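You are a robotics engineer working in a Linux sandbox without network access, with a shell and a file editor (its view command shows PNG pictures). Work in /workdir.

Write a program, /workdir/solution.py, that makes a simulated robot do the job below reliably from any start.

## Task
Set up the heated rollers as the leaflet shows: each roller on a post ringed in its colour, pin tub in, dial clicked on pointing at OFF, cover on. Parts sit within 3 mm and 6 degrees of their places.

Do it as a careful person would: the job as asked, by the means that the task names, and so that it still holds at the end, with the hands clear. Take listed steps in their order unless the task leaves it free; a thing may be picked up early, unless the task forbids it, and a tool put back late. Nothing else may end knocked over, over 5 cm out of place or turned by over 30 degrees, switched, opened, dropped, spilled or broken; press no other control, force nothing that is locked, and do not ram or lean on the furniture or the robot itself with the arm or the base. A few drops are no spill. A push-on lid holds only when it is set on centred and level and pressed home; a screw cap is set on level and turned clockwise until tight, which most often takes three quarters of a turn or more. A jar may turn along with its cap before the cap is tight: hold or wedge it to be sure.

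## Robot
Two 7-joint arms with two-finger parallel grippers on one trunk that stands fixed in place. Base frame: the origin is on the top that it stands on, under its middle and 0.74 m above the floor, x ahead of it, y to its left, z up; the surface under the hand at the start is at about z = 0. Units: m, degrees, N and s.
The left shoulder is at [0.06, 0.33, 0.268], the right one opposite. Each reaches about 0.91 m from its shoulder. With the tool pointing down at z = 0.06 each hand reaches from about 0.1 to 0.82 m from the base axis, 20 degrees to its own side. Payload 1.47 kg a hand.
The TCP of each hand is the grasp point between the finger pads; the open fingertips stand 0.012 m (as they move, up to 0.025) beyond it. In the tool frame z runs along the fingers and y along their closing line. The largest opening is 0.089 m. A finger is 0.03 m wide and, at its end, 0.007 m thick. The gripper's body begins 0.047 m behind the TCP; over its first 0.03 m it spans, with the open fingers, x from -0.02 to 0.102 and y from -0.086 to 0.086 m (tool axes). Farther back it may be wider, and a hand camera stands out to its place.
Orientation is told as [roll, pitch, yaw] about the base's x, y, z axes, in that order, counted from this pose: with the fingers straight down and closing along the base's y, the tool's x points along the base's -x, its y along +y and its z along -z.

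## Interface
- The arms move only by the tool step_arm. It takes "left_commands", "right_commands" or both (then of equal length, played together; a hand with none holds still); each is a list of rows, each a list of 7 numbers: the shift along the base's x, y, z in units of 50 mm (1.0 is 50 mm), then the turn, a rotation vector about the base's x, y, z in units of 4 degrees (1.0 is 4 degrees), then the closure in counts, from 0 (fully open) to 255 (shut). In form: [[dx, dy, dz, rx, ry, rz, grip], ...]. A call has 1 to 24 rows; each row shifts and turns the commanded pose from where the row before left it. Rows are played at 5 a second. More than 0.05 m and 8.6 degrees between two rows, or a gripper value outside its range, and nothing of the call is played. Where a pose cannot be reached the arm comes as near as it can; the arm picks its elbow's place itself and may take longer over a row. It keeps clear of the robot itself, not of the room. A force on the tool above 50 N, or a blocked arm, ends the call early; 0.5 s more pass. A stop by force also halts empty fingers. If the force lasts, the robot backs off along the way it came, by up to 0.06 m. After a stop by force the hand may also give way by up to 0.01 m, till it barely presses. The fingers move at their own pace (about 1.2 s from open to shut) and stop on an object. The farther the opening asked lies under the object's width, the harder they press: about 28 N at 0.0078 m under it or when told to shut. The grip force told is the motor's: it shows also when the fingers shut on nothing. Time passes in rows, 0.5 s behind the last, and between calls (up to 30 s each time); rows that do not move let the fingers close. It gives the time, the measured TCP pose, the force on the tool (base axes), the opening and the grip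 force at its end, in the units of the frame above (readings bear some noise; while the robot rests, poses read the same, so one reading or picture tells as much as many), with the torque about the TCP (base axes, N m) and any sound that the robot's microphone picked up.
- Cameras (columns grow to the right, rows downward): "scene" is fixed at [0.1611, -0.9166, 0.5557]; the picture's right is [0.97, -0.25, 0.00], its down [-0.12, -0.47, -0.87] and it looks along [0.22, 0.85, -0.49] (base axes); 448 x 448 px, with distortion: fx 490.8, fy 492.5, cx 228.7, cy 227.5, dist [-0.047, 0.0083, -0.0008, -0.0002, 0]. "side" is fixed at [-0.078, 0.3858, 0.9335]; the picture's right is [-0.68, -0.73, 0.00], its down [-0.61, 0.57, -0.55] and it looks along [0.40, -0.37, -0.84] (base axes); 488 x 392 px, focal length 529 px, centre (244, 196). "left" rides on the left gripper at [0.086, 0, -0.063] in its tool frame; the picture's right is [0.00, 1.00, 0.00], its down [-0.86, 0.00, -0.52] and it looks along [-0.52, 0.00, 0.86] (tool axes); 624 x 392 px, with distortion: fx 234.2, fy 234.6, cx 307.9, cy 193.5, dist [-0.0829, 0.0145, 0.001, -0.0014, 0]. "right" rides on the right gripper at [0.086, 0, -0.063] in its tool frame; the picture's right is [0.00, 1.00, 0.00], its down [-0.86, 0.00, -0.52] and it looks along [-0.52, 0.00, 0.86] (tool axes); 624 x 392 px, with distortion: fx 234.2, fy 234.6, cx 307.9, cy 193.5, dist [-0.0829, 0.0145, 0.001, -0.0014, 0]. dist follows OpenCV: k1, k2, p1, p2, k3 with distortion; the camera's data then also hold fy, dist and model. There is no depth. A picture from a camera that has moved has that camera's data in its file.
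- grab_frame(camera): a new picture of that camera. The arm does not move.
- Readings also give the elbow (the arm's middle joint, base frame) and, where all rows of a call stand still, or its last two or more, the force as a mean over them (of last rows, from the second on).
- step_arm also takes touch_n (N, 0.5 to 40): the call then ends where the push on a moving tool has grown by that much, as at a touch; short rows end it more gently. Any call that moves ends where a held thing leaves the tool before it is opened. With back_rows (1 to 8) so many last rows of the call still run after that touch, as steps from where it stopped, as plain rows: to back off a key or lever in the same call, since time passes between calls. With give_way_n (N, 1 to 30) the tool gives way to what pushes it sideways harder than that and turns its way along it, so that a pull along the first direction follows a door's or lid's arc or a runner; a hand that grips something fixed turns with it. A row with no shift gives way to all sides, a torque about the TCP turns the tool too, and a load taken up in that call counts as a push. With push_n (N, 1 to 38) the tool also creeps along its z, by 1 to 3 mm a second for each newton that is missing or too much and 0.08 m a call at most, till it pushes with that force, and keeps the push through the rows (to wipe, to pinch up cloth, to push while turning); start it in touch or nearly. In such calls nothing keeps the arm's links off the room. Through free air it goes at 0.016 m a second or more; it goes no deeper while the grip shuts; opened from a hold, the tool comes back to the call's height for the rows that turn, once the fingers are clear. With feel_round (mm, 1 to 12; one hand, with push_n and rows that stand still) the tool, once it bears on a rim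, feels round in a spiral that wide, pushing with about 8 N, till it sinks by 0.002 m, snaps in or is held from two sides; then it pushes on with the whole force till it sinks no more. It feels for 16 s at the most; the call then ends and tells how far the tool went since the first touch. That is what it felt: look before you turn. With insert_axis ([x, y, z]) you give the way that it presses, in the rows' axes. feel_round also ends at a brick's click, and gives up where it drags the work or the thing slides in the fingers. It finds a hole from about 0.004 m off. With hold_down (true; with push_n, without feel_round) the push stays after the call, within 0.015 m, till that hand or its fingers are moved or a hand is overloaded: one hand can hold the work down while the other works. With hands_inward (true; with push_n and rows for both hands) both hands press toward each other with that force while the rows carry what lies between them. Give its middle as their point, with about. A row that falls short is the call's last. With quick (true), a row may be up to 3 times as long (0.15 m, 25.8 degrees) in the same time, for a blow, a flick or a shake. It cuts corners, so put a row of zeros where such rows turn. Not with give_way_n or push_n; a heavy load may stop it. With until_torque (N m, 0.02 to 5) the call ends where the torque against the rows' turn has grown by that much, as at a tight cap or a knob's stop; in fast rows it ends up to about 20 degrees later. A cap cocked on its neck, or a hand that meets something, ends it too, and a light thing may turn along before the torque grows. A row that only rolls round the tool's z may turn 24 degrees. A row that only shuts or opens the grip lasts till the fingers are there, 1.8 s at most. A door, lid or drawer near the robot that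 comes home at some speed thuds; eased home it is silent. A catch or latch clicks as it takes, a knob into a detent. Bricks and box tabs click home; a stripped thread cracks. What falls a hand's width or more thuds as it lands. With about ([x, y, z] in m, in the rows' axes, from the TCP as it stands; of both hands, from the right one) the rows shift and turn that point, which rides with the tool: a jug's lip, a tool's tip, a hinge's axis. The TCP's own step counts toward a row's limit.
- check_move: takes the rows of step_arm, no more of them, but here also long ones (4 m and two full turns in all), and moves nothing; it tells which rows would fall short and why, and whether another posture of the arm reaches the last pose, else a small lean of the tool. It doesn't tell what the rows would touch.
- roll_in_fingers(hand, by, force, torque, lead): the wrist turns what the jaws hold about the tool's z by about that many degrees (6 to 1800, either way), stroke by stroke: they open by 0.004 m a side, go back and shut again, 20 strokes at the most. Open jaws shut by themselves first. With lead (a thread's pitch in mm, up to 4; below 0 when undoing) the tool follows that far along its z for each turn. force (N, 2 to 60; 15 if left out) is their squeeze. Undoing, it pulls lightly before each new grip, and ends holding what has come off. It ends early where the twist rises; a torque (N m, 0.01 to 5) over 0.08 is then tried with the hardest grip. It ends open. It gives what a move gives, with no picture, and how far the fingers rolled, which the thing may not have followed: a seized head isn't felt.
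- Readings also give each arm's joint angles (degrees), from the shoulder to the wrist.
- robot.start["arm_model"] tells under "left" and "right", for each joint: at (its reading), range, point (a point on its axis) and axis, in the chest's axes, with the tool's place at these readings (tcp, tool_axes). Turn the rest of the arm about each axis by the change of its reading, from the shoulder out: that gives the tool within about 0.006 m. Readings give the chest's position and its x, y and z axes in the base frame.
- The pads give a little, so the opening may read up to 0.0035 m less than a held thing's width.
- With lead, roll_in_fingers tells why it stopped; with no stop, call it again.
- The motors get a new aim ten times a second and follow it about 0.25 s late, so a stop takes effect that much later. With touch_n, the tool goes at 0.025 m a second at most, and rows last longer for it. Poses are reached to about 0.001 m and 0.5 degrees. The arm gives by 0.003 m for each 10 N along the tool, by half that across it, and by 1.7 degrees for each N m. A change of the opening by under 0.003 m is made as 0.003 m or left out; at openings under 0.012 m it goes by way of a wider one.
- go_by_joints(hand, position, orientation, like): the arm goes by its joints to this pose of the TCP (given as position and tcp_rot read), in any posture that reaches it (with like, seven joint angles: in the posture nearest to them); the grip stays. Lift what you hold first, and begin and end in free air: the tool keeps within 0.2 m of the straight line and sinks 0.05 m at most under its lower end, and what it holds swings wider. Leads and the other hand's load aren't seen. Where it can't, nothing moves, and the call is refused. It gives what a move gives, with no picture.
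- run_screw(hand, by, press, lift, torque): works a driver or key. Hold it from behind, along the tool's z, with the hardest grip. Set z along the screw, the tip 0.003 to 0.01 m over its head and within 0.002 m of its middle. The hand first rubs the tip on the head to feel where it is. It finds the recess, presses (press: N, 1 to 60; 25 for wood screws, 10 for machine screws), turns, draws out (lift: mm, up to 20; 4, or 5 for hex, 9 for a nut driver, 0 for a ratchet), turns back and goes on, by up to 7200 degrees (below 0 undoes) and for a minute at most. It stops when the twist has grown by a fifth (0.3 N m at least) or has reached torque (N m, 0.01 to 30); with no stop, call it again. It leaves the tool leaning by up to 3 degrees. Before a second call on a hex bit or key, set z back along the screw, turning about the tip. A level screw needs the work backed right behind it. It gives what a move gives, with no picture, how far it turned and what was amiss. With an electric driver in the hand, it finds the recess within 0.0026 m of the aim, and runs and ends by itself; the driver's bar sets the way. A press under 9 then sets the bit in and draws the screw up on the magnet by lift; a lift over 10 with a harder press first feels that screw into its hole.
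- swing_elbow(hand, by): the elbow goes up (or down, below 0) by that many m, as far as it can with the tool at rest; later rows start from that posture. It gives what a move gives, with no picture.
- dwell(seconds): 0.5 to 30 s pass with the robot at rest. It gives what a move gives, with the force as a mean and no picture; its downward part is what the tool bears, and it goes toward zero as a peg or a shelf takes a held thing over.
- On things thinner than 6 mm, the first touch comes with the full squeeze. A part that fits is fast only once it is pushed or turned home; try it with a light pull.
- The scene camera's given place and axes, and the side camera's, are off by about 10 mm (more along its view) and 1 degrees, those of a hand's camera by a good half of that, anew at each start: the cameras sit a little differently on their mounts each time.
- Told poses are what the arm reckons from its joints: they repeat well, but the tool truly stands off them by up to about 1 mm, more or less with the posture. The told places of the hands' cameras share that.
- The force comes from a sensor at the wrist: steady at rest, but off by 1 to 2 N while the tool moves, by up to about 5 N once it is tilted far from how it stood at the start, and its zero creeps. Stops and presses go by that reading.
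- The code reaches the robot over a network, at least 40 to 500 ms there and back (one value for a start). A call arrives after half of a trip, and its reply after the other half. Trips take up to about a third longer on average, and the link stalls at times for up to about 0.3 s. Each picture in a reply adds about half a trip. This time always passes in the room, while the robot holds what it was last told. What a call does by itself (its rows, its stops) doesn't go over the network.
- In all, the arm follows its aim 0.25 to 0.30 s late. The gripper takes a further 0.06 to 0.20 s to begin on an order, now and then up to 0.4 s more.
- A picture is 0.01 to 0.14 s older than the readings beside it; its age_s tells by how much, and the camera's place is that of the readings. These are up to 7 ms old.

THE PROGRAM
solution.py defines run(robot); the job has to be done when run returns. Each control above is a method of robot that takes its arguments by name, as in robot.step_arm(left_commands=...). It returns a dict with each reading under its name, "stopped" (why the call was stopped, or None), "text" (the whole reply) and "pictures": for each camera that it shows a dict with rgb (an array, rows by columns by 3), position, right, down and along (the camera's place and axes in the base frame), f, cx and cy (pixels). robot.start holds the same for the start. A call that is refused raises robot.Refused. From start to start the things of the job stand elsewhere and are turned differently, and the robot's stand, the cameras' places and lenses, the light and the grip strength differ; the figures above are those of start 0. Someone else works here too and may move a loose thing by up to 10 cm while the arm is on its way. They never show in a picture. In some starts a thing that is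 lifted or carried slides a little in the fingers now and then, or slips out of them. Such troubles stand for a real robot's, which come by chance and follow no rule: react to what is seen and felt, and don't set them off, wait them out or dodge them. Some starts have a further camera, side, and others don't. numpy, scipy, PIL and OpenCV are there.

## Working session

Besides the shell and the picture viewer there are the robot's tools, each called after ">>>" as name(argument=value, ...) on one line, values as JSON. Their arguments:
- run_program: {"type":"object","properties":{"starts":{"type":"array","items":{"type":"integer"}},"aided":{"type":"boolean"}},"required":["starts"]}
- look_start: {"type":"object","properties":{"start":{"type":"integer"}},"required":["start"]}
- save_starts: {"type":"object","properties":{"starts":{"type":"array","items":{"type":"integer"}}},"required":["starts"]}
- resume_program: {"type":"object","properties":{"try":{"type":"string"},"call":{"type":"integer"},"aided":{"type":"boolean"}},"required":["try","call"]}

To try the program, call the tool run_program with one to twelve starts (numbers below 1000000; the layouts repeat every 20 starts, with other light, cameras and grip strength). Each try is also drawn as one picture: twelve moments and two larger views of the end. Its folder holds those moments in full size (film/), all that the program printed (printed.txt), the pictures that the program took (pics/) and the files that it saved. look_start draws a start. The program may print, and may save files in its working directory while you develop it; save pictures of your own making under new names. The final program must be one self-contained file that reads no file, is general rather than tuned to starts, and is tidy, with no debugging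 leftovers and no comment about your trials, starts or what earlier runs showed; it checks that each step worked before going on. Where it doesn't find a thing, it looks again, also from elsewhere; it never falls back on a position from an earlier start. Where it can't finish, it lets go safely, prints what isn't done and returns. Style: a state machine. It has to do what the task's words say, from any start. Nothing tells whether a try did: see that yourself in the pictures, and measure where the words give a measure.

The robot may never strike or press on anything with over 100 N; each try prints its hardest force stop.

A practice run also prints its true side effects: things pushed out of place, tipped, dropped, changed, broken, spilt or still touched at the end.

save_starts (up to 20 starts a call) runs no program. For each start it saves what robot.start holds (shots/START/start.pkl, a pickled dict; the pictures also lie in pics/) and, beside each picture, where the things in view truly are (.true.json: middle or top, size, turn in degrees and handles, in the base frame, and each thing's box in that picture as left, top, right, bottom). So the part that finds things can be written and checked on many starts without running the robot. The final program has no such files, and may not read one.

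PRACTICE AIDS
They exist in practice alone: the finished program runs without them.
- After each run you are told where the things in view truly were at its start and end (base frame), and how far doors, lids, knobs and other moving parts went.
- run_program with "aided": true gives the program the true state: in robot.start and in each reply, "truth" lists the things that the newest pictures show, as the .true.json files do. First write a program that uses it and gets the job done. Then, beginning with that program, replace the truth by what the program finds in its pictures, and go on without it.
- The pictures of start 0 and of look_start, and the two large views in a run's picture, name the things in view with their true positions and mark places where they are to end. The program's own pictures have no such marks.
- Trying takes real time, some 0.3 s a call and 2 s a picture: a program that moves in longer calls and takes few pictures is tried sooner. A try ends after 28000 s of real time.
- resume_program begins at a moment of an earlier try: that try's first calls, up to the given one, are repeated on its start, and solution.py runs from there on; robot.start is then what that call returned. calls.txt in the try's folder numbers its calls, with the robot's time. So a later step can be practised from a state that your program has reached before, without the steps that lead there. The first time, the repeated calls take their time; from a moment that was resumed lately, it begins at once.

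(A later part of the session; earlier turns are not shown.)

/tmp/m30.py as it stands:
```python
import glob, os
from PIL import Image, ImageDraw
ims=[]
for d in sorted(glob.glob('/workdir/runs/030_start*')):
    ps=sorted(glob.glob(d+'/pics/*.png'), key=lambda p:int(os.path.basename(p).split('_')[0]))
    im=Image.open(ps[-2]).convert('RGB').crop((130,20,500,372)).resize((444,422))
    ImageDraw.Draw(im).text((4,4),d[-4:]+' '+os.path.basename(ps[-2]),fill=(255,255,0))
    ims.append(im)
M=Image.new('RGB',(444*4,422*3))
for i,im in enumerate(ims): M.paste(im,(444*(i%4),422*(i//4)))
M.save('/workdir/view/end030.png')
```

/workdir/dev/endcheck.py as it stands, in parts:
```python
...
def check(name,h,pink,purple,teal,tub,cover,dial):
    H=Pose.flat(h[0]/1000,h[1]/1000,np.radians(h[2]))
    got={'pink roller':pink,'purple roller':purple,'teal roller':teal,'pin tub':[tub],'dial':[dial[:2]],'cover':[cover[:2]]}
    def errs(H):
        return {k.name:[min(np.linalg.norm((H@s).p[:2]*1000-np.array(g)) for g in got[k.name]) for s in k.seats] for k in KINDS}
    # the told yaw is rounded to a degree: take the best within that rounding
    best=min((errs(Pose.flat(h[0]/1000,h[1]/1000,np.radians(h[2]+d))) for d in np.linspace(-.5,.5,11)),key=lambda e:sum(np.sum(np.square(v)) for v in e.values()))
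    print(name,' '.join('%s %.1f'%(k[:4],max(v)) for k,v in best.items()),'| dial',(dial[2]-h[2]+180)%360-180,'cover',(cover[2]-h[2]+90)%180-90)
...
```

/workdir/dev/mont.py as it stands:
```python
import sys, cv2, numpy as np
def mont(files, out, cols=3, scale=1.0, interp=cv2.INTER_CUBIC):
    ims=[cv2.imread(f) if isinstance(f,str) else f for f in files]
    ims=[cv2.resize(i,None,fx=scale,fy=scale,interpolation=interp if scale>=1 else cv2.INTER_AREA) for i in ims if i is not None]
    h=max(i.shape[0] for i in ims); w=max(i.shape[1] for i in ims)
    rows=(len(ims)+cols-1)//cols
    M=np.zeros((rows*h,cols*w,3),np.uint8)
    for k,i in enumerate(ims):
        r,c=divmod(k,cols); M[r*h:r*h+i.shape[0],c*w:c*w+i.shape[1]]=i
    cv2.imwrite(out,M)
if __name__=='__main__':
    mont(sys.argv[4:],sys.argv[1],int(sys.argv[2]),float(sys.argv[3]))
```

```bash
cd /workdir/dev; cat > end034.py <<'E'
from endcheck import check
check(3000,(275,-77,-144),[(285,-139),(398,-57),(342,-98)],[(286,-68),(240,-101),(375,-2),(331,-35)],[(253,-22),(344,44),(207,-55),(298,11)],(204,-192),(310,-51,36),(145,-109,-145))
check(3022,(283,-63,167),[(379,-143),(311,-127),(243,-111)],[(406,-89),(297,-64),(352,-76),(242,-52)],[(364,-23),(254,3),(309,-10),(418,-34)],(151,-86),(325,-72,-13),(173,14,168))
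check(3046,(326,-76,79),[(277,-38),(263,-107),(249,-175)],[(325,-90),(304,-200),(315,-145),(336,-35)],[(359,-211),(391,-46),(380,-101),(369,-156)],(299,56),(317,-118,-101),(399,36,79))
check(3067,(255,40,-90),[(311,152),(312,12),(312,82)],[(253,109),(253,166),(254,-2),(254,53)],[(198,53),(197,109),(197,166),(197,-2)],(308,-84),(256,81,-90),(206,-85,-93))
check(3089,(297,-96,-165),[(352,-140),(284,-158),(419,-122)],[(364,-77),(418,-62),(310,-90),(255,-105)],[(296,-37),(350,-22),(241,-50),(405,-8)],(190,-178),(338,-85,14),(164,-79,-167))
check(3113,(282,-67,3),[(306,-9),(237,-14),(167,-17)],[(267,-70),(324,-67),(212,-73),(156,-76)],[(159,-132),(270,-126),(326,-123),(215,-129)],(403,-8),(241,-69,3),(408,-110,3))
check(3136,(296,22,-83),[(347,70),(355,1),(338,140)],[(279,147),(286,91),(292,35),(299,-20)],[(236,29),(223,140),(230,84),(243,-27)],(362,-94),(292,63,-83),(261,-107,-83))
check(3157,(285,18,-96),[(354,123),(338,-17),(345,53)],[(285,32),(291,87),(278,-23),(296,143)],[(229,38),(241,149),(222,-17),(235,93)],(323,-111),(289,58,-96),(222,-100,-96))
check(3168,(338,-185,-88),[(395,-211),(390,-71),(392,-140)],[(337,-227),(334,-116),(336,-171),(331,-60)],[(276,-61),(279,-173),(282,-229),(277,-118)],(395,-307),(336,-144,-88),(293,-311,-87))
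check(3184,(275,-138,0),[(233,-82),(163,-81),(303,-82)],[(149,-140),(317,-141),(260,-140),(205,-140)],[(260,-196),(148,-196),(317,-196),(204,-196)],(399,-86),(234,-138,0),(398,-189,0))
check(3210,(290,-125,-90),[(346,-153),(346,-83),(346,-13)],[(288,-55),(288,-111),(289,1),(288,-168)],[(232,1),(232,-55),(232,-167),(232,-111)],(343,-249),(290,-84,-90),(240,-249,-90))
check(3225,(282,-145,-7),[(178,-75),(248,-84),(317,-93)],[(268,-145),(324,-153),(213,-138),(157,-131)],[(206,-194),(261,-201),(150,-186),(317,-208)],(412,-109),(242,-140,-7),(399,-211,-8))
E
python end034.py; sed 's/030_/034_/; s/end030/end034/' /tmp/m30.py > /tmp/m34.py; python /tmp/m34.py; ls /workdir/runs | tail -15; ls /workdir/runs/034_start3067
```

```text
3000 pink 1.1 purp 1.6 teal 0.9 pin  1.9 dial 1.2 cove 1.3 | dial -1 cover 0
3022 pink 1.2 purp 1.0 teal 1.5 pin  0.5 dial 1.5 cove 0.8 | dial 1 cover 0
3046 pink 0.7 purp 0.8 teal 0.5 pin  1.3 dial 1.0 cove 0.9 | dial 0 cover 0
3067 pink 1.3 purp 1.8 teal 1.7 pin  1.3 dial 1.9 cove 1.9 | dial -3 cover 0
3089 pink 1.0 purp 1.4 teal 1.3 pin  1.3 dial 1.4 cove 0.3 | dial -2 cover -1
3113 pink 0.8 purp 0.7 teal 0.7 pin  1.1 dial 0.5 cove 1.5 | dial 0 cover 0
3136 pink 1.1 purp 1.2 teal 1.0 pin  0.4 dial 0.9 cove 1.6 | dial 0 cover 0
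3157 pink 1.6 purp 1.3 teal 1.4 pin  1.1 dial 1.2 cove 2.3 | dial 0 cover 0
3168 pink 0.7 purp 1.5 teal 1.3 pin  1.1 dial 1.2 cove 1.5 | dial 1 cover 0
3184 pink 0.7 purp 1.0 teal 0.7 pin  0.9 dial 0.6 cove 1.5 | dial 0 cover 0
3210 pink 0.5 purp 1.5 teal 0.5 pin  1.4 dial 1.0 cove 1.5 | dial 0 cover 0
3225 pink 1.0 purp 1.3 teal 1.4 pin  1.4 dial 1.6 cove 2.2 | dial -1 cover 0
031_start2028
032_start2028
033_start2028
034_start3000
034_start3022
034_start3046
034_start3067
034_start3089
034_start3113
034_start3136
034_start3157
034_start3168
034_start3184
034_start3210
034_start3225
calls.txt
film
film.png
pics
printed.txt
solution.py
```

View /workdir/view/end034.png

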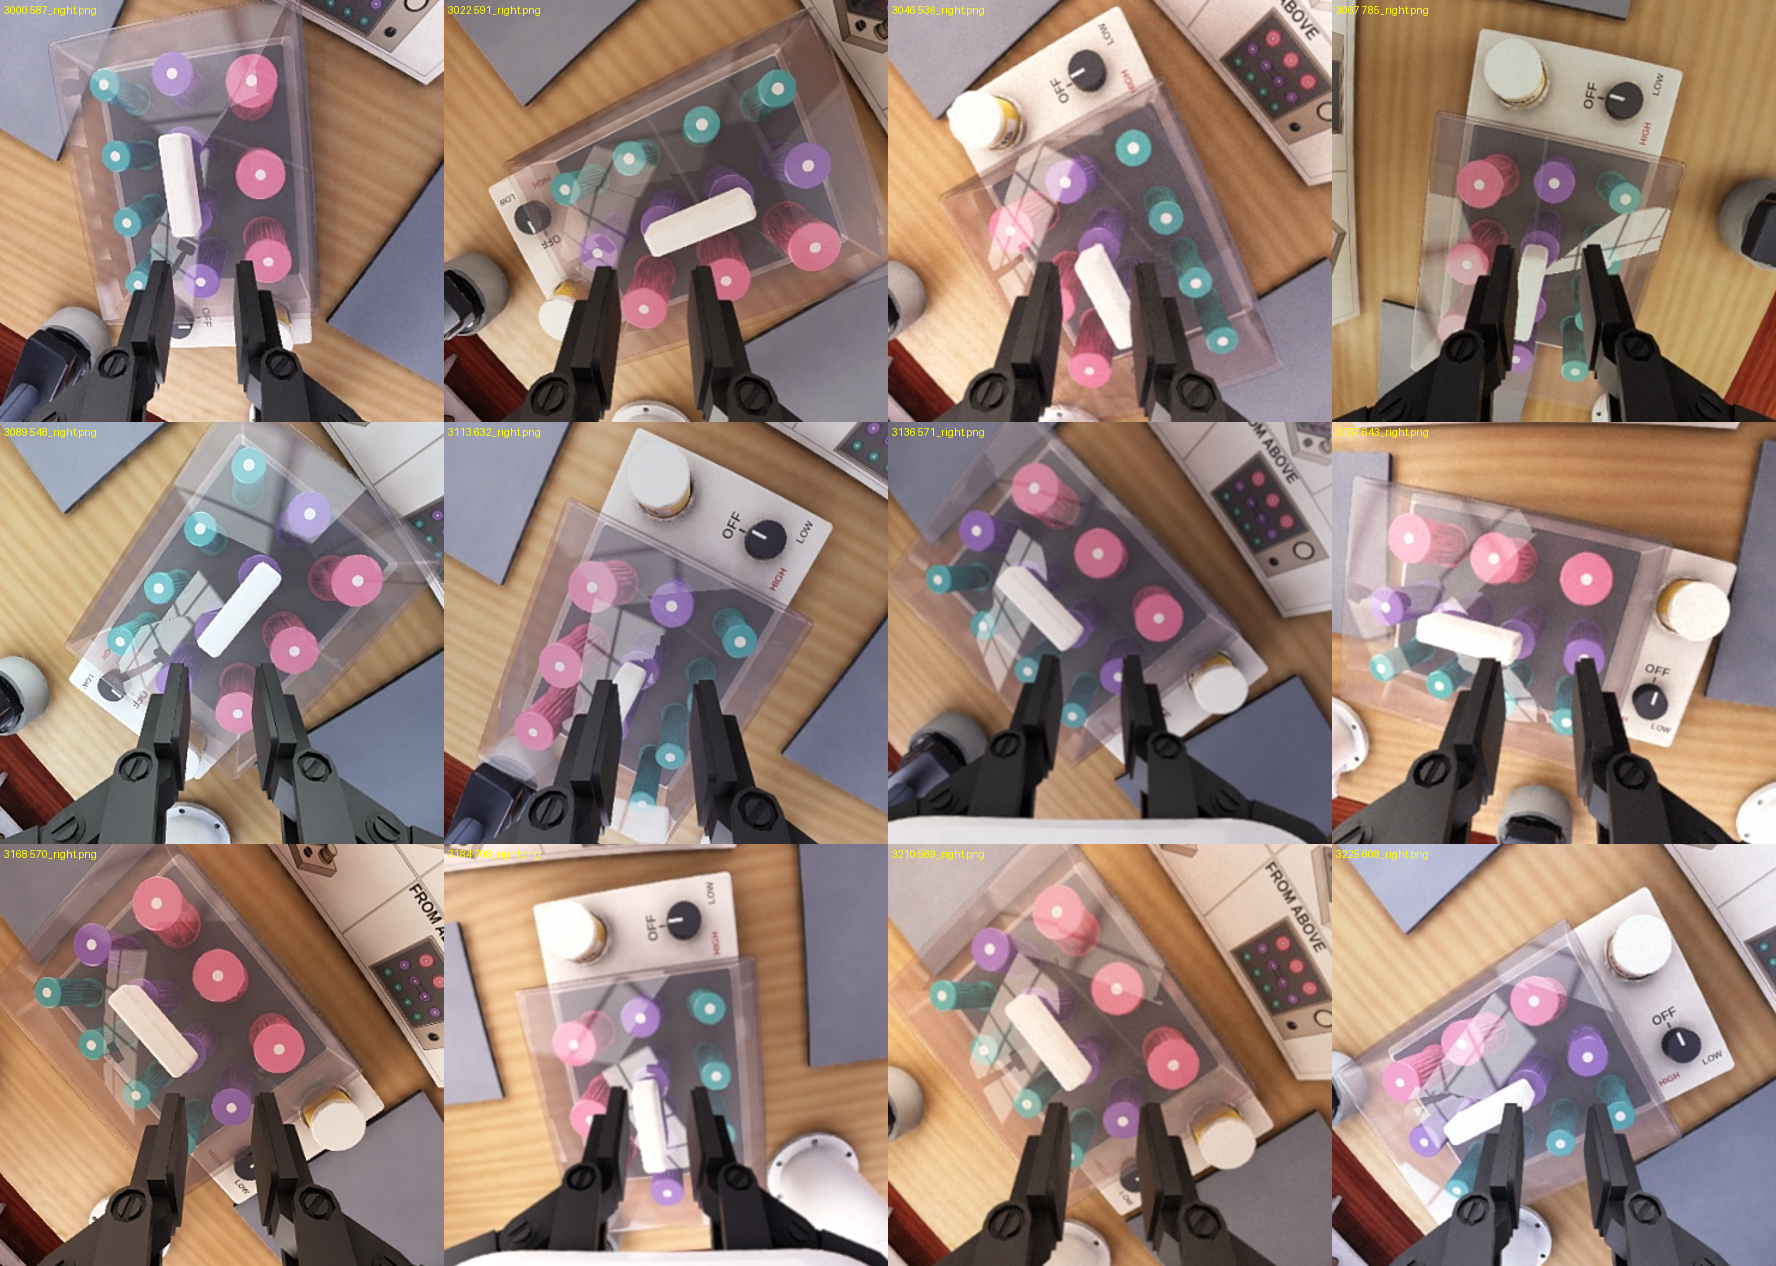

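```bash
cd /workdir; cat runs/034_start3067/printed.txt; for d in runs/034_*; do echo "== $d"; cat $d/printed.txt | head -20; done; grep -n -i -E "open\(|imwrite|\.save|pickle|truth|debug|start [0-9]|trial|TODO|earlier run" solution.py; cmp solution.py runs/034_start3067/solution.py && echo "same as run"
```

```text
approach: the pink roller is not to be seen where it was
grasp: the fingers met something on their way to the dial
approach: the dial is not to be seen where it was
grasp: the fingers met something on their way to the dial
choose_harder: no cover is to be seen
The heated rollers are set up.
== runs/034_start3000
approach: the pink roller is not to be seen where it was
The heated rollers are set up.
== runs/034_start3022
The heated rollers are set up.
== runs/034_start3046
The heated rollers are set up.
== runs/034_start3067
approach: the pink roller is not to be seen where it was
grasp: the fingers met something on their way to the dial
approach: the dial is not to be seen where it was
grasp: the fingers met something on their way to the dial
choose_harder: no cover is to be seen
The heated rollers are set up.
== runs/034_start3089
The heated rollers are set up.
== runs/034_start3113
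approach: the pink roller is not to be seen where it was
The heated rollers are set up.
== runs/034_start3136
The heated rollers are set up.
== runs/034_start3157
carry: the left hand did not arrive (stopped in row 5 (left hand): the held thing left the tool; the commanded pose is now the measured one)
carry: the right arm was stopped on its way (stopped (right hand): the held thing left the tool; the commanded pose is now the measured one)
The heated rollers are set up.
== runs/034_start3168
The heated rollers are set up.
== runs/034_start3184
align: the purple roller is not in the fingers as it should be
carry: the right hand did not arrive (stopped in row 5 (right hand): the held thing left the tool; the commanded pose is now the measured one)
The heated rollers are set up.
== runs/034_start3210
The heated rollers are set up.
== runs/034_start3225
The heated rollers are set up.
same as run
```

```bash
cd /workdir; grep -n -i "dial" runs/034_start3067/calls.txt | head; wc -l runs/034_start3067/calls.txt; grep -n -i -E "stop|touch" runs/034_start3067/calls.txt | tail -40; sed -n 1,60p solution.py
```

```text
738 runs/034_start3067/calls.txt
"""Sets up the heated rollers: each roller on a post of its colour, pin tub in, dial clicked on at OFF, cover on.

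The two hand cameras find the heater, the parts and the furnishings by fitting their outlines. For each part a
planner picks the arm and the hold; the part and the heater are then measured again from close by, and the part is
lowered home by touch and looked at. Job, at the end of the file, is the state machine:

    survey -> choose -> approach -> grasp -> carry -> align -> insert (-> point_dial -> click) -> release -> choose

A part that can't go straight to its seat is first put down elsewhere (set_aside). Before and after the cover,
inspect checks the heater from all round. A step that fails leads by way of recover to a new survey.
"""

import warnings
from contextlib import suppress
from functools import lru_cache, partial
from itertools import chain, islice, product

import cv2
import numpy as np
from scipy.ndimage import binary_dilation
from scipy.spatial.transform import Rotation


# ---------------------------------------------------------------- geometry

X_AXIS, Y_AXIS, UP = np.eye(3)


def unit(v):
    v = np.asarray(v, float)
    return v / np.maximum(np.linalg.norm(v, axis=-1, keepdims=True), 1e-12)


def turn(rotvec):
    return Rotation.from_rotvec(rotvec).as_matrix()


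def turn_between(a, b):
    """The shortest rotation that takes the unit vector a to b."""
    axis = np.cross(a, b)
    angle = np.arctan2(np.linalg.norm(axis), a @ b)
    if np.linalg.norm(axis) < 1e-9:
        axis = np.cross(a, np.eye(3)[np.argmin(np.abs(a))])
    return turn(unit(axis) * angle)


def degrees_between(a, b):
    return float(np.degrees(np.arccos(np.clip(unit(a) @ unit(b), -1, 1))))


def circle(count):
    angle = (np.arange(count) + 0.5) * 2 * np.pi / count
    return np.c_[np.cos(angle), np.sin(angle), np.zeros(count)]


def grid(*axes):
    return np.stack(np.meshgrid(*axes, indexing="ij"), -1).reshape(-1, len(axes))


class Pose:
```

```bash
cd /workdir; sed -n 1,6p runs/034_start3067/calls.txt | cut -c1-250; echo ...; sed -n 470,660p runs/034_start3067/calls.txt | cut -c1-170; grep -n -B25 -A12 "met something on their way" solution.py
```

```text
1 0.8 s step_arm
2 1.9 s step_arm
3 3.7 s go_by_joints
4 5.2 s go_by_joints
5 6.0 s step_arm
6 6.2 s grab_frame
...
470 702.6 s step_arm
471 702.7 s grab_frame
472 705.8 s go_by_joints
473 706.7 s step_arm
474 706.8 s grab_frame
475 709.7 s go_by_joints
476 710.5 s step_arm
477 710.7 s grab_frame
478 712.5 s go_by_joints
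479 713.3 s step_arm
480 713.4 s grab_frame
481 715.5 s go_by_joints
482 716.4 s step_arm
483 716.5 s grab_frame
484 720.2 s go_by_joints
485 721.0 s step_arm
486 721.2 s grab_frame
487 724.1 s go_by_joints
488 727.1 s go_by_joints
489 727.9 s step_arm
490 728.1 s grab_frame
491 732.0 s go_by_joints
492 732.9 s step_arm
493 733.0 s grab_frame
494 735.6 s go_by_joints
495 736.5 s step_arm
496 736.6 s grab_frame
497 740.2 s go_by_joints
498 741.0 s step_arm
499 741.1 s grab_frame
500 758.4 s step_arm
501 761.1 s go_by_joints
502 761.2 s check_move
503 762.8 s step_arm
504 763.7 s step_arm
505 763.8 s grab_frame
506 765.2 s step_arm
507 766.0 s step_arm
508 767.7 s step_arm
509 768.8 s step_arm
510 772.0 s go_by_joints
511 772.9 s step_arm
512 773.0 s grab_frame
513 778.3 s go_by_joints
514 779.1 s step_arm
515 779.2 s grab_frame
516 780.9 s go_by_joints
517 781.7 s step_arm
518 781.8 s grab_frame
519 785.2 s go_by_joints
520 786.0 s step_arm
521 786.2 s grab_frame
522 788.9 s go_by_joints
523 789.7 s step_arm
524 789.8 s grab_frame
525 793.2 s go_by_joints
526 794.0 s step_arm
527 794.1 s grab_frame
528 796.1 s go_by_joints
529 797.0 s step_arm
530 797.1 s grab_frame
531 799.6 s go_by_joints
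532 800.4 s step_arm
533 800.5 s grab_frame
534 805.9 s go_by_joints
535 806.8 s step_arm
536 806.9 s grab_frame
537 809.2 s go_by_joints
538 811.4 s go_by_joints
539 812.3 s step_arm
540 812.4 s grab_frame
541 814.5 s go_by_joints
542 815.5 s step_arm
543 815.6 s grab_frame
544 818.1 s go_by_joints
545 819.0 s step_arm
546 819.1 s grab_frame
547 824.4 s go_by_joints
548 825.3 s step_arm
549 825.4 s grab_frame
550 839.2 s step_arm
551 841.1 s go_by_joints
552 841.2 s check_move
553 842.6 s step_arm
554 843.5 s step_arm
555 843.6 s grab_frame
556 844.6 s step_arm
557 846.4 s step_arm
558 847.7 s step_arm
559 848.6 s step_arm
560 850.2 s step_arm
561 851.3 s step_arm
562 855.9 s go_by_joints
563 856.7 s step_arm
564 856.8 s grab_frame
565 861.5 s go_by_joints
566 862.3 s step_arm
567 862.5 s grab_frame
568 863.8 s go_by_joints
569 864.6 s step_arm
570 864.8 s grab_frame
571 868.2 s go_by_joints
572 869.0 s step_arm
573 869.1 s grab_frame
574 874.9 s go_by_joints
575 875.8 s step_arm
576 875.9 s grab_frame
577 878.5 s go_by_joints
578 879.4 s step_arm
579 879.5 s grab_frame
580 881.4 s go_by_joints
581 882.2 s step_arm
582 882.3 s grab_frame
583 884.9 s go_by_joints
584 885.7 s step_arm
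585 885.9 s grab_frame
586 888.8 s go_by_joints
587 889.7 s step_arm
588 889.8 s grab_frame
589 891.3 s go_by_joints
590 894.2 s go_by_joints
591 895.0 s step_arm
592 895.1 s grab_frame
593 897.9 s go_by_joints
594 898.7 s step_arm
595 898.8 s grab_frame
596 901.4 s go_by_joints
597 902.2 s step_arm
598 902.3 s grab_frame
599 905.3 s go_by_joints
600 906.1 s step_arm
601 906.3 s grab_frame
602 924.0 s go_by_joints
603 924.8 s step_arm
604 926.4 s go_by_joints
605 926.5 s check_move
606 928.0 s step_arm
607 928.8 s step_arm
608 928.9 s grab_frame
609 929.9 s step_arm
610 933.2 s step_arm
611 934.7 s step_arm
612 936.4 s step_arm
613 937.9 s step_arm
614 939.7 s go_by_joints
615 939.8 s check_move
616 940.9 s step_arm
617 941.7 s step_arm
618 941.8 s grab_frame
619 943.7 s step_arm
620 944.5 s step_arm
621 944.6 s grab_frame
622 945.6 s step_arm
623 948.0 s step_arm
624 961.0 s step_arm
625 962.0 s step_arm
626 963.7 s step_arm
627 964.8 s step_arm
628 965.6 s step_arm
629 965.8 s grab_frame
630 967.0 s step_arm
631 968.6 s step_arm
632 970.3 s step_arm
633 971.9 s step_arm
634 973.6 s step_arm
635 974.6 s step_arm
636 975.5 s step_arm
637 975.6 s grab_frame
638 978.5 s go_by_joints
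639 979.3 s step_arm
640 979.4 s grab_frame
641 983.3 s go_by_joints
642 984.2 s step_arm
643 984.3 s grab_frame
644 985.6 s go_by_joints
645 986.4 s step_arm
646 986.5 s grab_frame
647 990.0 s go_by_joints
648 990.8 s step_arm
649 990.9 s grab_frame
650 997.1 s go_by_joints
651 998.0 s step_arm
652 998.1 s grab_frame
653 1000.6 s step_arm
654 1001.4 s step_arm
655 1003.1 s go_by_joints
656 1004.0 s step_arm
657 1004.0 s grab_frame
658 1007.8 s go_by_joints
659 1008.6 s step_arm
660 1008.7 s grab_frame
2158-        fit = refit_part(kind, part.pose, [view], screens)
2159-        evidence = kind.top_evidence(fit.pose, [view], screens)
2160-        if fit.support < 0.4:
2161-            arm.shun(plan.contact.tool)
2162-            raise Trouble(f"the {kind.name} is not to be seen where it was")
2163-        if evidence < -0.6:
2164-            part.pose = kind.ways_up(fit.pose)[-1]
2165-            self.withdraw()
2166-            return self.choose
2167-        part.pose = fit.pose
2168-        marked = kind is DIAL and DIAL.find_mark(fit.pose, [view], screens)
2169-        if marked:
2170-            plan.hold, part.pose = marked.inverse() @ fit.pose @ plan.hold, marked
2171-        return self.grasp
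2172-
2173-    def grasp(self):
2174-        arm, kind = self.arm, self.plan.part.kind
2175-        tool = self.plan.part.pose @ self.plan.hold
2176-        self.inspected = self.inspected and kind is COVER
2177-        self.world.dial_clicked &= kind is not DIAL
2178-        arm.move(hover_over(tool, self.steep))
2179-        arm.feel(tool, 4)
2180-        short = tool.local(arm.pose.p)
2181-        if np.linalg.norm(short) > 0.006:
2182-            arm.shun(tool)
2183:            raise Trouble(f"the fingers met something on their way to the {kind.name}")
2184-        self.plan.hold = self.plan.hold @ Pose(short * (1, 0, 1))
2185-        arm.grip(0)
2186-        if not self.still_held():
2187-            arm.shun(tool)
2188-            raise Trouble(f"the fingers did not close on the {kind.name}")
2189-        self.holding, self.insertions, self.plan.part.seat, arm.heard = True, 0, None, ""
2190-        return self.carry
2191-
2192-    def carry(self):
2193-        """Lift the part and bring it over its goal, turned as suits the arm."""
2194-        plan, arm, kind = self.plan, self.arm, self.plan.part.kind
2195-        self.withdraw()
```

View /workdir/runs/034_start3067/film.png

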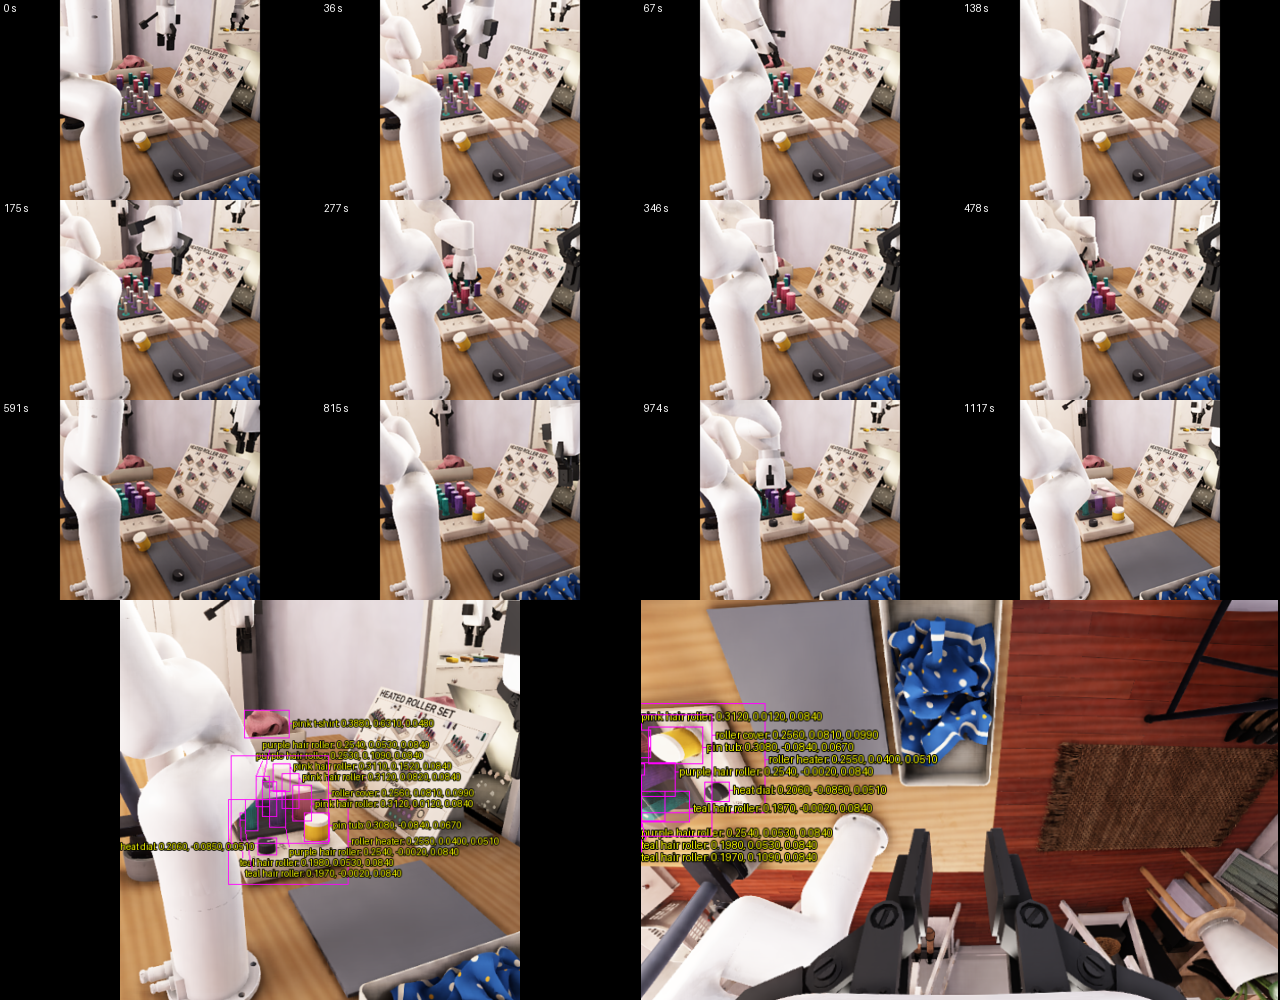

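```bash
cd /workdir; sed -n 425,470p runs/034_start3067/calls.txt | tr '\n' ';'; echo; ls runs/034_start3067/pics | grep png | sort -n | awk -F_ '$1>440 && $1<680' | tr '\n' ' '
```

```text
425 636.8 s grab_frame;426 637.8 s step_arm;427 641.0 s step_arm;428 643.0 s step_arm;429 644.9 s step_arm;430 646.3 s step_arm;431 648.2 s go_by_joints;432 648.3 s check_move;433 649.3 s step_arm;434 650.2 s step_arm;435 650.3 s grab_frame;436 653.1 s step_arm;437 653.9 s step_arm;438 654.1 s grab_frame;439 655.2 s step_arm;440 658.1 s step_arm;441 659.2 s step_arm;442 660.0 s step_arm;443 661.3 s step_arm;444 662.9 s step_arm;445 664.0 s step_arm;446 664.8 s step_arm;447 664.9 s grab_frame;448 667.5 s step_arm;449 674.1 s go_by_joints;450 674.2 s check_move;451 675.7 s step_arm;452 676.5 s step_arm;453 676.6 s grab_frame;454 677.6 s step_arm;455 680.0 s step_arm;456 681.2 s step_arm;457 682.1 s step_arm;458 683.7 s step_arm;459 685.0 s step_arm;460 687.6 s go_by_joints;461 688.5 s step_arm;462 688.6 s grab_frame;463 694.9 s go_by_joints;464 695.7 s step_arm;465 695.8 s grab_frame;466 697.6 s go_by_joints;467 698.5 s step_arm;468 698.6 s grab_frame;469 701.8 s go_by_joints;470 702.6 s step_arm;
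448_right.png 451_right.png 460_right.png 466_right.png 476_right.png 479_right.png 489_right.png 495_right.png 504_right.png 508_right.png 511_right.png 514_right.png 517_right.png 520_right.png 523_right.png 526_right.png 529_right.png 533_left.png 537_left.png 540_left.png 543_left.png 549_left.png 557_left.png 560_left.png 563_left.png 566_left.png 569_left.png 572_left.png 575_left.png 578_left.png 581_left.png 585_right.png 589_right.png 592_right.png 595_right.png 601_right.png 610_right.png 614_right.png 617_right.png 620_right.png 623_right.png 626_right.png 629_right.png 632_right.png 635_right.png 639_left.png 642_left.png 645_left.png 648_left.png 656_right.png 666_right.png 669_right.png 677_right.png 
```

```bash
cd /workdir; python - <<'E'
import glob,os
from PIL import Image, ImageDraw
d='runs/034_start3067'
calls=[int(l.split()[0]) for l in open(d+'/calls.txt') if 'grab_frame' in l]
ps=sorted(glob.glob(d+'/pics/*.png'), key=lambda p:int(os.path.basename(p).split('_')[0]))
print(len(calls),len(ps),[os.path.basename(p) for p in ps[:6]])
ps=ps[len(ps)-len(calls):]
m=dict(zip(calls,ps))
sel=[453,462,505,555,564,608]
M=Image.new('RGB',(624*3,392*2))
for i,c in enumerate(sel):
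    im=Image.open(m[c]).convert('RGB'); ImageDraw.Draw(im).text((4,4),f'{c} {os.path.basename(m[c])}',fill=(255,255,0))
    M.paste(im,(624*(i%3),392*(i//3))); print(c,m[c])
M.save('view/d3067.png')
E
```

```text
155 159 ['000_scene.png', '000_left.png', '000_right.png', '000_side.png', '007_right.png', '011_right.png']
453 runs/034_start3067/pics/495_right.png
462 runs/034_start3067/pics/504_right.png
505 runs/034_start3067/pics/549_left.png
555 runs/034_start3067/pics/601_right.png
564 runs/034_start3067/pics/610_right.png
608 runs/034_start3067/pics/656_right.png
```

View /workdir/view/d3067.png

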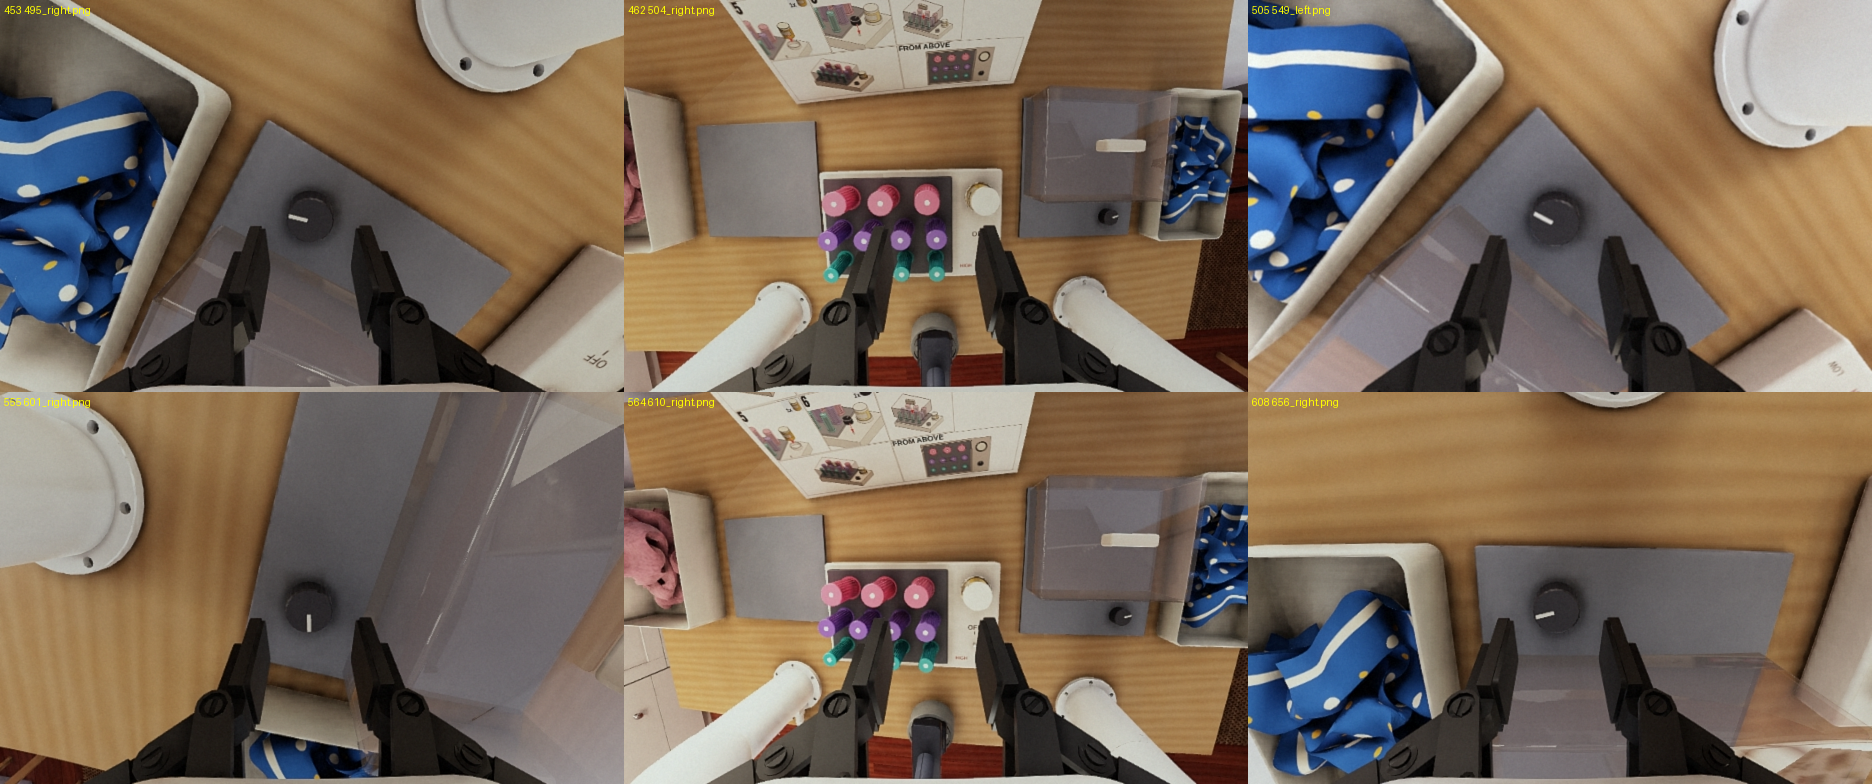

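```bash
cd /workdir/dev; ls; cat build.py; cat off.py; ls src; grep -n -i "cover" ../solution.py | cut -c1-170
```

```text
base.py
build.py
cal2_004_start0.pkl
cal2_004_start14.pkl
cal2_004_start2.pkl
cal2_004_start5.pkl
cal2_005_start1.pkl
cal2_005_start3.pkl
cal2_005_start4.pkl
cal3_004_start0.pkl
cal3_004_start14.pkl
cal3_004_start2.pkl
cal3_004_start5.pkl
cal3_005_start1.pkl
cal3_005_start3.pkl
cal3_005_start4.pkl
cal3_010_start13.pkl
cal3_010_start16.pkl
cal3_010_start17.pkl
cal3_012_start0.pkl
cal3_015_start1.pkl
cal3_015_start2.pkl
cal3_015_start3.pkl
cal3_015_start4.pkl
cal3_015_start5.pkl
cal3_015_start7.pkl
cal3_018_start10.pkl
cal3_018_start14.pkl
cal3_018_start15.pkl
cal_0.pkl
cal_14.pkl
cal_2.pkl
cal_5.pkl
coverholds.pkl
debug.py
debug_resume.py
dims.py
e1.py
e2.py
e3.py
e4.py
e5.py
e70.py
ed.py
end034.py
endcheck.py
final_028.py
final_030.py
final_034.py
final_candidate.py
go.py
h.pkl
holdset.pkl
holdset.py
holdstat.py
kin.py
lg
mont.py
o1.txt
o2.txt
off.py
order.py
probe_dial.py
probe_or.py
probe_ref.py
probe_survey.py
sh.py
sim.py
src
src_bak1
src_bak10
src_bak11
src_bak2
src_bak3
src_bak4
src_bak5
src_bak6
src_bak7
src_bak8
src_bak9
t1.py
t10.py
t11.py
t12.py
t13.py
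t14.py
t15.py
t16.py
t17.py
t18.py
t19.py
t2.py
t20.py
t21.py
t22.py
t23.py
t24.py
t25.py
t26.py
t27.py
t28.py
t29.py
t3.py
t30.py
t31.py
t32.py
t33.py
t34.py
t35.py
t36.py
t37.py
t38.py
t39.py
t4.py
t40.py
t41.py
t42.py
t43.py
t44.py
t45.py
t46.py
t5.py
t50.py
t51.py
t52.py
t53.py
t54.py
t55.py
t56.py
t57.py
t58.py
t59.py
t6.py
t60.py
t61.py
t62.py
t63.py
t64.py
t65.py
t66.py
t67.py
t68.py
t69.py
t7.py
t70.py
t71.py
t72.py
t73.py
t74.py
t75.py
t76.py
t77.py
t78.py
t79.py
t8.py
t9.py
vis0.py
w16.pkl
why.py
world_004_start0.pkl
world_004_start14.pkl
world_004_start2.pkl
world_004_start5.pkl
world_005_start1.pkl
world_005_start3.pkl
world_005_start4.pkl
import sys,glob,re
out='\n\n\n'.join(open(f).read().strip() for f in sorted(glob.glob('/workdir/dev/src/*.py')))+'\n'
if not sys.argv[1:]: out=re.sub(r'(?m)^ *(log\(|d = ).*\n','',out)
for extra in sys.argv[1:]: out+='\n\n'+open('/workdir/dev/'+extra).read()
open('/workdir/solution.py','w').write(out); compile(out,'solution.py','exec'); print(len(out.splitlines()),'lines')
import glob,pickle,sys,os,json,time
_d=os.path.dirname(os.path.abspath(__file__))
for _f in sorted(glob.glob(_d+'/src/*.py')): exec(compile(open(_f).read(),_f,'exec'),globals())
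sys.path.insert(0,_d)
from mont import mont
def robot_solids(A): return MAST+[x for a in A for x in a.column()]
Arm.solids=Arm.links
np.set_printoptions(precision=4,suppress=True,linewidth=170)
def load(run,pat='v*.pkl'):
    D=[pickle.load(open(f,'rb')) for f in sorted(glob.glob(run+'/'+pat))]
    cams={}
    for c in('left','right'):
        p=[d['pic'] for d in D if d.get('cam','right')==c]
        if p: cams[c]=Camera(neutral_gain(p[:1]))
    V=[]
    for d in D:
        c=d.get('cam','right'); r=d['read']
        tool=Pose(r[c+'_position'],Rotation.from_euler('xyz',r[c+'_tcp_rot'],degrees=True).as_matrix()@TOOL_DOWN)
        v=View(d['pic'],cams[c],tool,r[c+'_gripper_width']); v.side=c; v.d=d; V.append(v)
    return V
def truth(start):
    T=[]
    for c in('scene','left','right','side'):
        for t in json.load(open(f'/workdir/shots/{start%20}/pics/000_{c}.true.json'))['things']:
            if not any(u['name']==t['name'] and u['centre']==t['centre'] for u in T): T.append(t)
    return T
def draw(v,pts,k=2,im=None,col=(0,255,0)):
    if im is None: im=cv2.resize(v.rgb[...,::-1],None,fx=k,fy=k,interpolation=cv2.INTER_CUBIC)
    for u in v.project(np.reshape(pts,(-1,3))):
        if np.abs(u).max()<2000: cv2.circle(im,tuple(np.round(((u+0.5)*k-0.5)*16).astype(int).tolist()),14,col,-1,cv2.LINE_AA,4)
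    return im
def calibrated(run,start):
    """survey run -> views with calibrated cameras, heater pose"""
    V=load('/workdir/runs/'+run); f=f'/workdir/dev/cal2_{run}.pkl'
    if os.path.exists(f): c=pickle.load(open(f,'rb'))
    else:
        c={}
        for W in (V[:5],V[10:15]):
            fit=calibrate(W[0].camera,W,spot_heater(W[:1]))
            c[W[0].side]=(W[0].camera.correction,fit.pose.p,fit.pose.R)
        pickle.dump(c,open(f,'wb'))
    for v in V: v.camera.correction=c[v.side][0]; v.camera.calibrated=True
    return V,{k:Pose(*x[1:]) for k,x in c.items()},c
def rect(v,frame,lo,hi,z,px=0.0002):
    xs=np.arange(lo[0],hi[0],px); ys=np.arange(hi[1],lo[1],-px)
    X,Y=np.meshgrid(xs,ys); P=frame.at(np.stack([X,Y,np.full_like(X,z)],-1))
    u=v.project(P).astype(np.float32)
    return cv2.remap(v.rgb[...,::-1].copy(),u,None,cv2.INTER_CUBIC)
def crop(v,pts,k=4,pad=15,gain=1.0):
    pts=np.reshape(pts,(-1,3)); u=v.project(pts)
    im=cv2.resize(np.clip(v.rgb[...,::-1]*gain,0,255).astype(np.uint8),None,fx=k,fy=k,interpolation=cv2.INTER_CUBIC)
    im=draw(v,pts,k,im); lo=np.maximum(0,(u.min(0)-pad)*k).astype(int); hi=np.maximum(lo+4,((u.max(0)+pad)*k)).astype(int)
    im=im[lo[1]:hi[1],lo[0]:hi[0]]
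    return im if im.size else np.zeros((4,4,3),np.uint8)
def wire(b,step=0.005):
    P=[]
    for i in range(3):
        for s in grid((-1,1),(-1,1)):
            t=np.linspace(-1,1,int(2*b.half[i]/step)+2); q=np.zeros((len(t),3)); q[:,i]=t; q[:,[(i+1)%3,(i+2)%3]]=s; P.append(q*b.half)
    return b.pose.at(np.concatenate(P))
class Fake:
    class Refused(Exception): pass
    def __init__(s,n): s.start=pickle.load(open(f'/workdir/shots/{n%20}/start.pkl','rb'))
def loadw(run,first=1,last=999,cams=None):
    V=[]; cams={} if cams is None else cams; st=int(run.split('start')[1])%20; r=Fake(st); A={s:Arm(r,s) for s in('left','right')}
    for f in sorted(glob.glob(f'/workdir/runs/{run}/w*.pkl'))[first-1:last]:
        d=pickle.load(open(f,'rb')); c=d['side']
        if c not in cams: cams[c]=Camera(neutral_gain([d['pic']]))
        A[c].posture=d['posture']
        v=View(d['pic'],cams[c],Pose(*d['tool']),d['opening'],robot_solids(A.values())+A[c].solids()[:6]); v.side=c; v.d=d; V.append(v)
    return V
def surveyed(run):
    """-> views (calibrated), heater pose"""
    if run.startswith('004'):
        V,H,c=calibrated(run,0); st=int(run.split('start')[1]); r=Fake(st); A={s:Arm(r,s) for s in('left','right')}
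        for v in V:
            A[v.side].posture=np.radians(v.d['read'][v.side+'_joint angles']); v.links=robot_solids(A.values())+A[v.side].solids()[:6]; v.cache={}
        return V,H['left']
    V=loadw(run,1,18); f=f'/workdir/dev/cal2_{run}.pkl'
    if os.path.exists(f): c=pickle.load(open(f,'rb'))
    else:
        c={}
        for side in('right','left'):
            W=[v for v in V if v.side==side][:5]
            fit=calibrate(W[0].camera,W,spot_heater(W[:1]))
            c[side]=(W[0].camera.correction,fit.pose.p,fit.pose.R); print(run,side,'support',fit.support)
        pickle.dump(c,open(f,'wb'))
    for v in V: v.camera.correction=c[v.side][0]; v.camera.calibrated=True
    return V,Pose(*c['left'][1:])
RUNS=['004_start0','005_start1','004_start2','005_start3','005_start4','004_start5','004_start14']
def log(*a): print(*a)
def loadn(run,n):
    d=pickle.load(open(f'/workdir/runs/{run}/w{int(n):03d}.pkl','rb')); first=[pickle.load(open(f,'rb')) for f in sorted(glob.glob(f'/workdir/runs/{run}/w*.pkl'))[:14]]
    cam=Camera(neutral_gain([[x for x in first if x['side']==d['side']][0]['pic']])); cam.correction=d['correction']; cam.calibrated=True
    v=View(d['pic'],cam,Pose(*d['tool']),d['opening']); v.side=d['side']; v.d=d; return v
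def show_edges(v,pose,outlines,solids=(),reach=3,k=4,pad=15,gain=1.0):
    O=outlines(pose.local(v.eye().p)); pts=pose.at(np.concatenate([o.points for o in O])); e=Edges(v,pose,O,reach,solids)
    im=cv2.resize(np.clip(v.rgb[...,::-1]*gain,0,255).astype(np.uint8),None,fx=k,fy=k,interpolation=cv2.INTER_CUBIC)
    seen=v.sees(pts,solids); draw(v,pts[~seen],k,im,(255,0,0)); draw(v,pts[seen],k,im,(0,255,255))
    m=e.misfit(pose); u=v.project(pose.at(e.points))
    for a,b in zip(u,u-m[:,None]*e.normals): cv2.circle(im,tuple(np.round(((b+0.5)*k-0.5)*16).astype(int).tolist()),28,(0,255,0),-1,cv2.LINE_AA,4)
    u=v.project(pts); lo=np.maximum(0,(u.min(0)-pad)*k).astype(int); hi=((u.max(0)+pad)*k).astype(int)
    return im[lo[1]:hi[1],lo[0]:hi[0]]
def restore(run,n):
    d=pickle.load(open(f'/workdir/runs/{run}/s{int(n):03d}.pkl','rb')); job=Job(Fake(int(run.split('start')[1]))); w=job.world
    P=lambda p:p and Pose(*p); B=lambda b:Box(P(b[0]),-b[1],b[1]); S=lambda s:Part(KINDS[s[0]],P(s[1]),None if s[2] is None else KINDS[s[0]].seats[s[2]],s[3])
    w.heater,w.furnishings,w.boards,w.spots,w.parts=P(d['heater']),[B(b) for b in d['furn']],[B(b) for b in d['boards']],d['spots'],[S(s) for s in d['parts']]
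    for a,(q,p,o) in zip(job.arms,d['arms']): a.posture,a.pose,a.opening=q,P(p),o
    job.arm,job.holding=job.arms[d['arm']],d['holding']; pl=d['plan']
    if pl and pl['part'] is not None: job.plan=Plan(w.parts[pl['part']],job.arms[pl['arm']],P(pl['hold']),Contact(P(pl['tool']),False,[P(pl['top'])]*3,pl['posture'],0),S(pl['goal']),0)
    return job
phi=lambda h:np.sign(h.R[2,0]+1e-6)*degrees_between(-h.axis,UP)
def survey_views(run,last=18):
    V=loadw(run,1,last)
    for v in V: v.camera.correction=[x for x in V if x.side==v.side][-1].d['correction']; v.camera.calibrated=True
    return V
00_head.py
10_geometry.py
20_gripper.py
30_view.py
40_heater.py
45_room.py
50_parts.py
60_arm.py
70_world.py
75_plan.py
80_job.py
1:"""Sets up the heated rollers: each roller on a post of its colour, pin tub in, dial clicked on at OFF, cover on.
9:A part that can't go straight to its seat is first put down elsewhere (set_aside). Before and after the cover,
10:inspect checks the heater from all round. A step that fails leads by way of recover to a new survey.
1016:class Cover(Kind):
1024:        super().__init__("cover", 0.0088, 0.113, "pale", [Pose(PLATE_MIDDLE + UP * BODY_TOP)])
1053:TUB, DIAL, COVER = Tub(), Dial(), Cover()
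1054:STEPS = [ROLLERS, [TUB], [DIAL], [COVER]]
1184:    if kind is not COVER:
1207:# Balls that cover the hand, as x, y, z and radius in the tool frame, and the radii of those along the arm.
1565:        """What may hide the part from a camera: not the clear cover, nor a post within the part."""
1567:        solids += [solid for other in self.parts if other is not part and other.kind is not COVER
1628:        covered = not self.seat_goals(COVER)
1629:        for kind in KINDS[3:] if covered else KINDS[:-1]:
1696:    return sorted(found + end_holds(kind) * (lying and kind is not COVER), key=lambda way: way[0])
1707:    """The hand's balls together with some that cover the part in it, even if that swivels."""
1887:    """The state machine. Each state is a method that returns the next one; Trouble in any leads to recover."""
1904:                state = self.recover if self.troubles <= MOST_TROUBLES + 3 * self.holding else None
1971:        screens = [solid for part in world.parts if part.seat and part.kind is not COVER for solid in part.solids()]
2022:        screens = self.world.part_solids(self.plan.part) + held * (self.plan.part.kind is not COVER)
2104:        if due in ([], [COVER]) and not self.inspected:
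2176:        self.inspected = self.inspected and kind is COVER
2294:    def recover(self):
```

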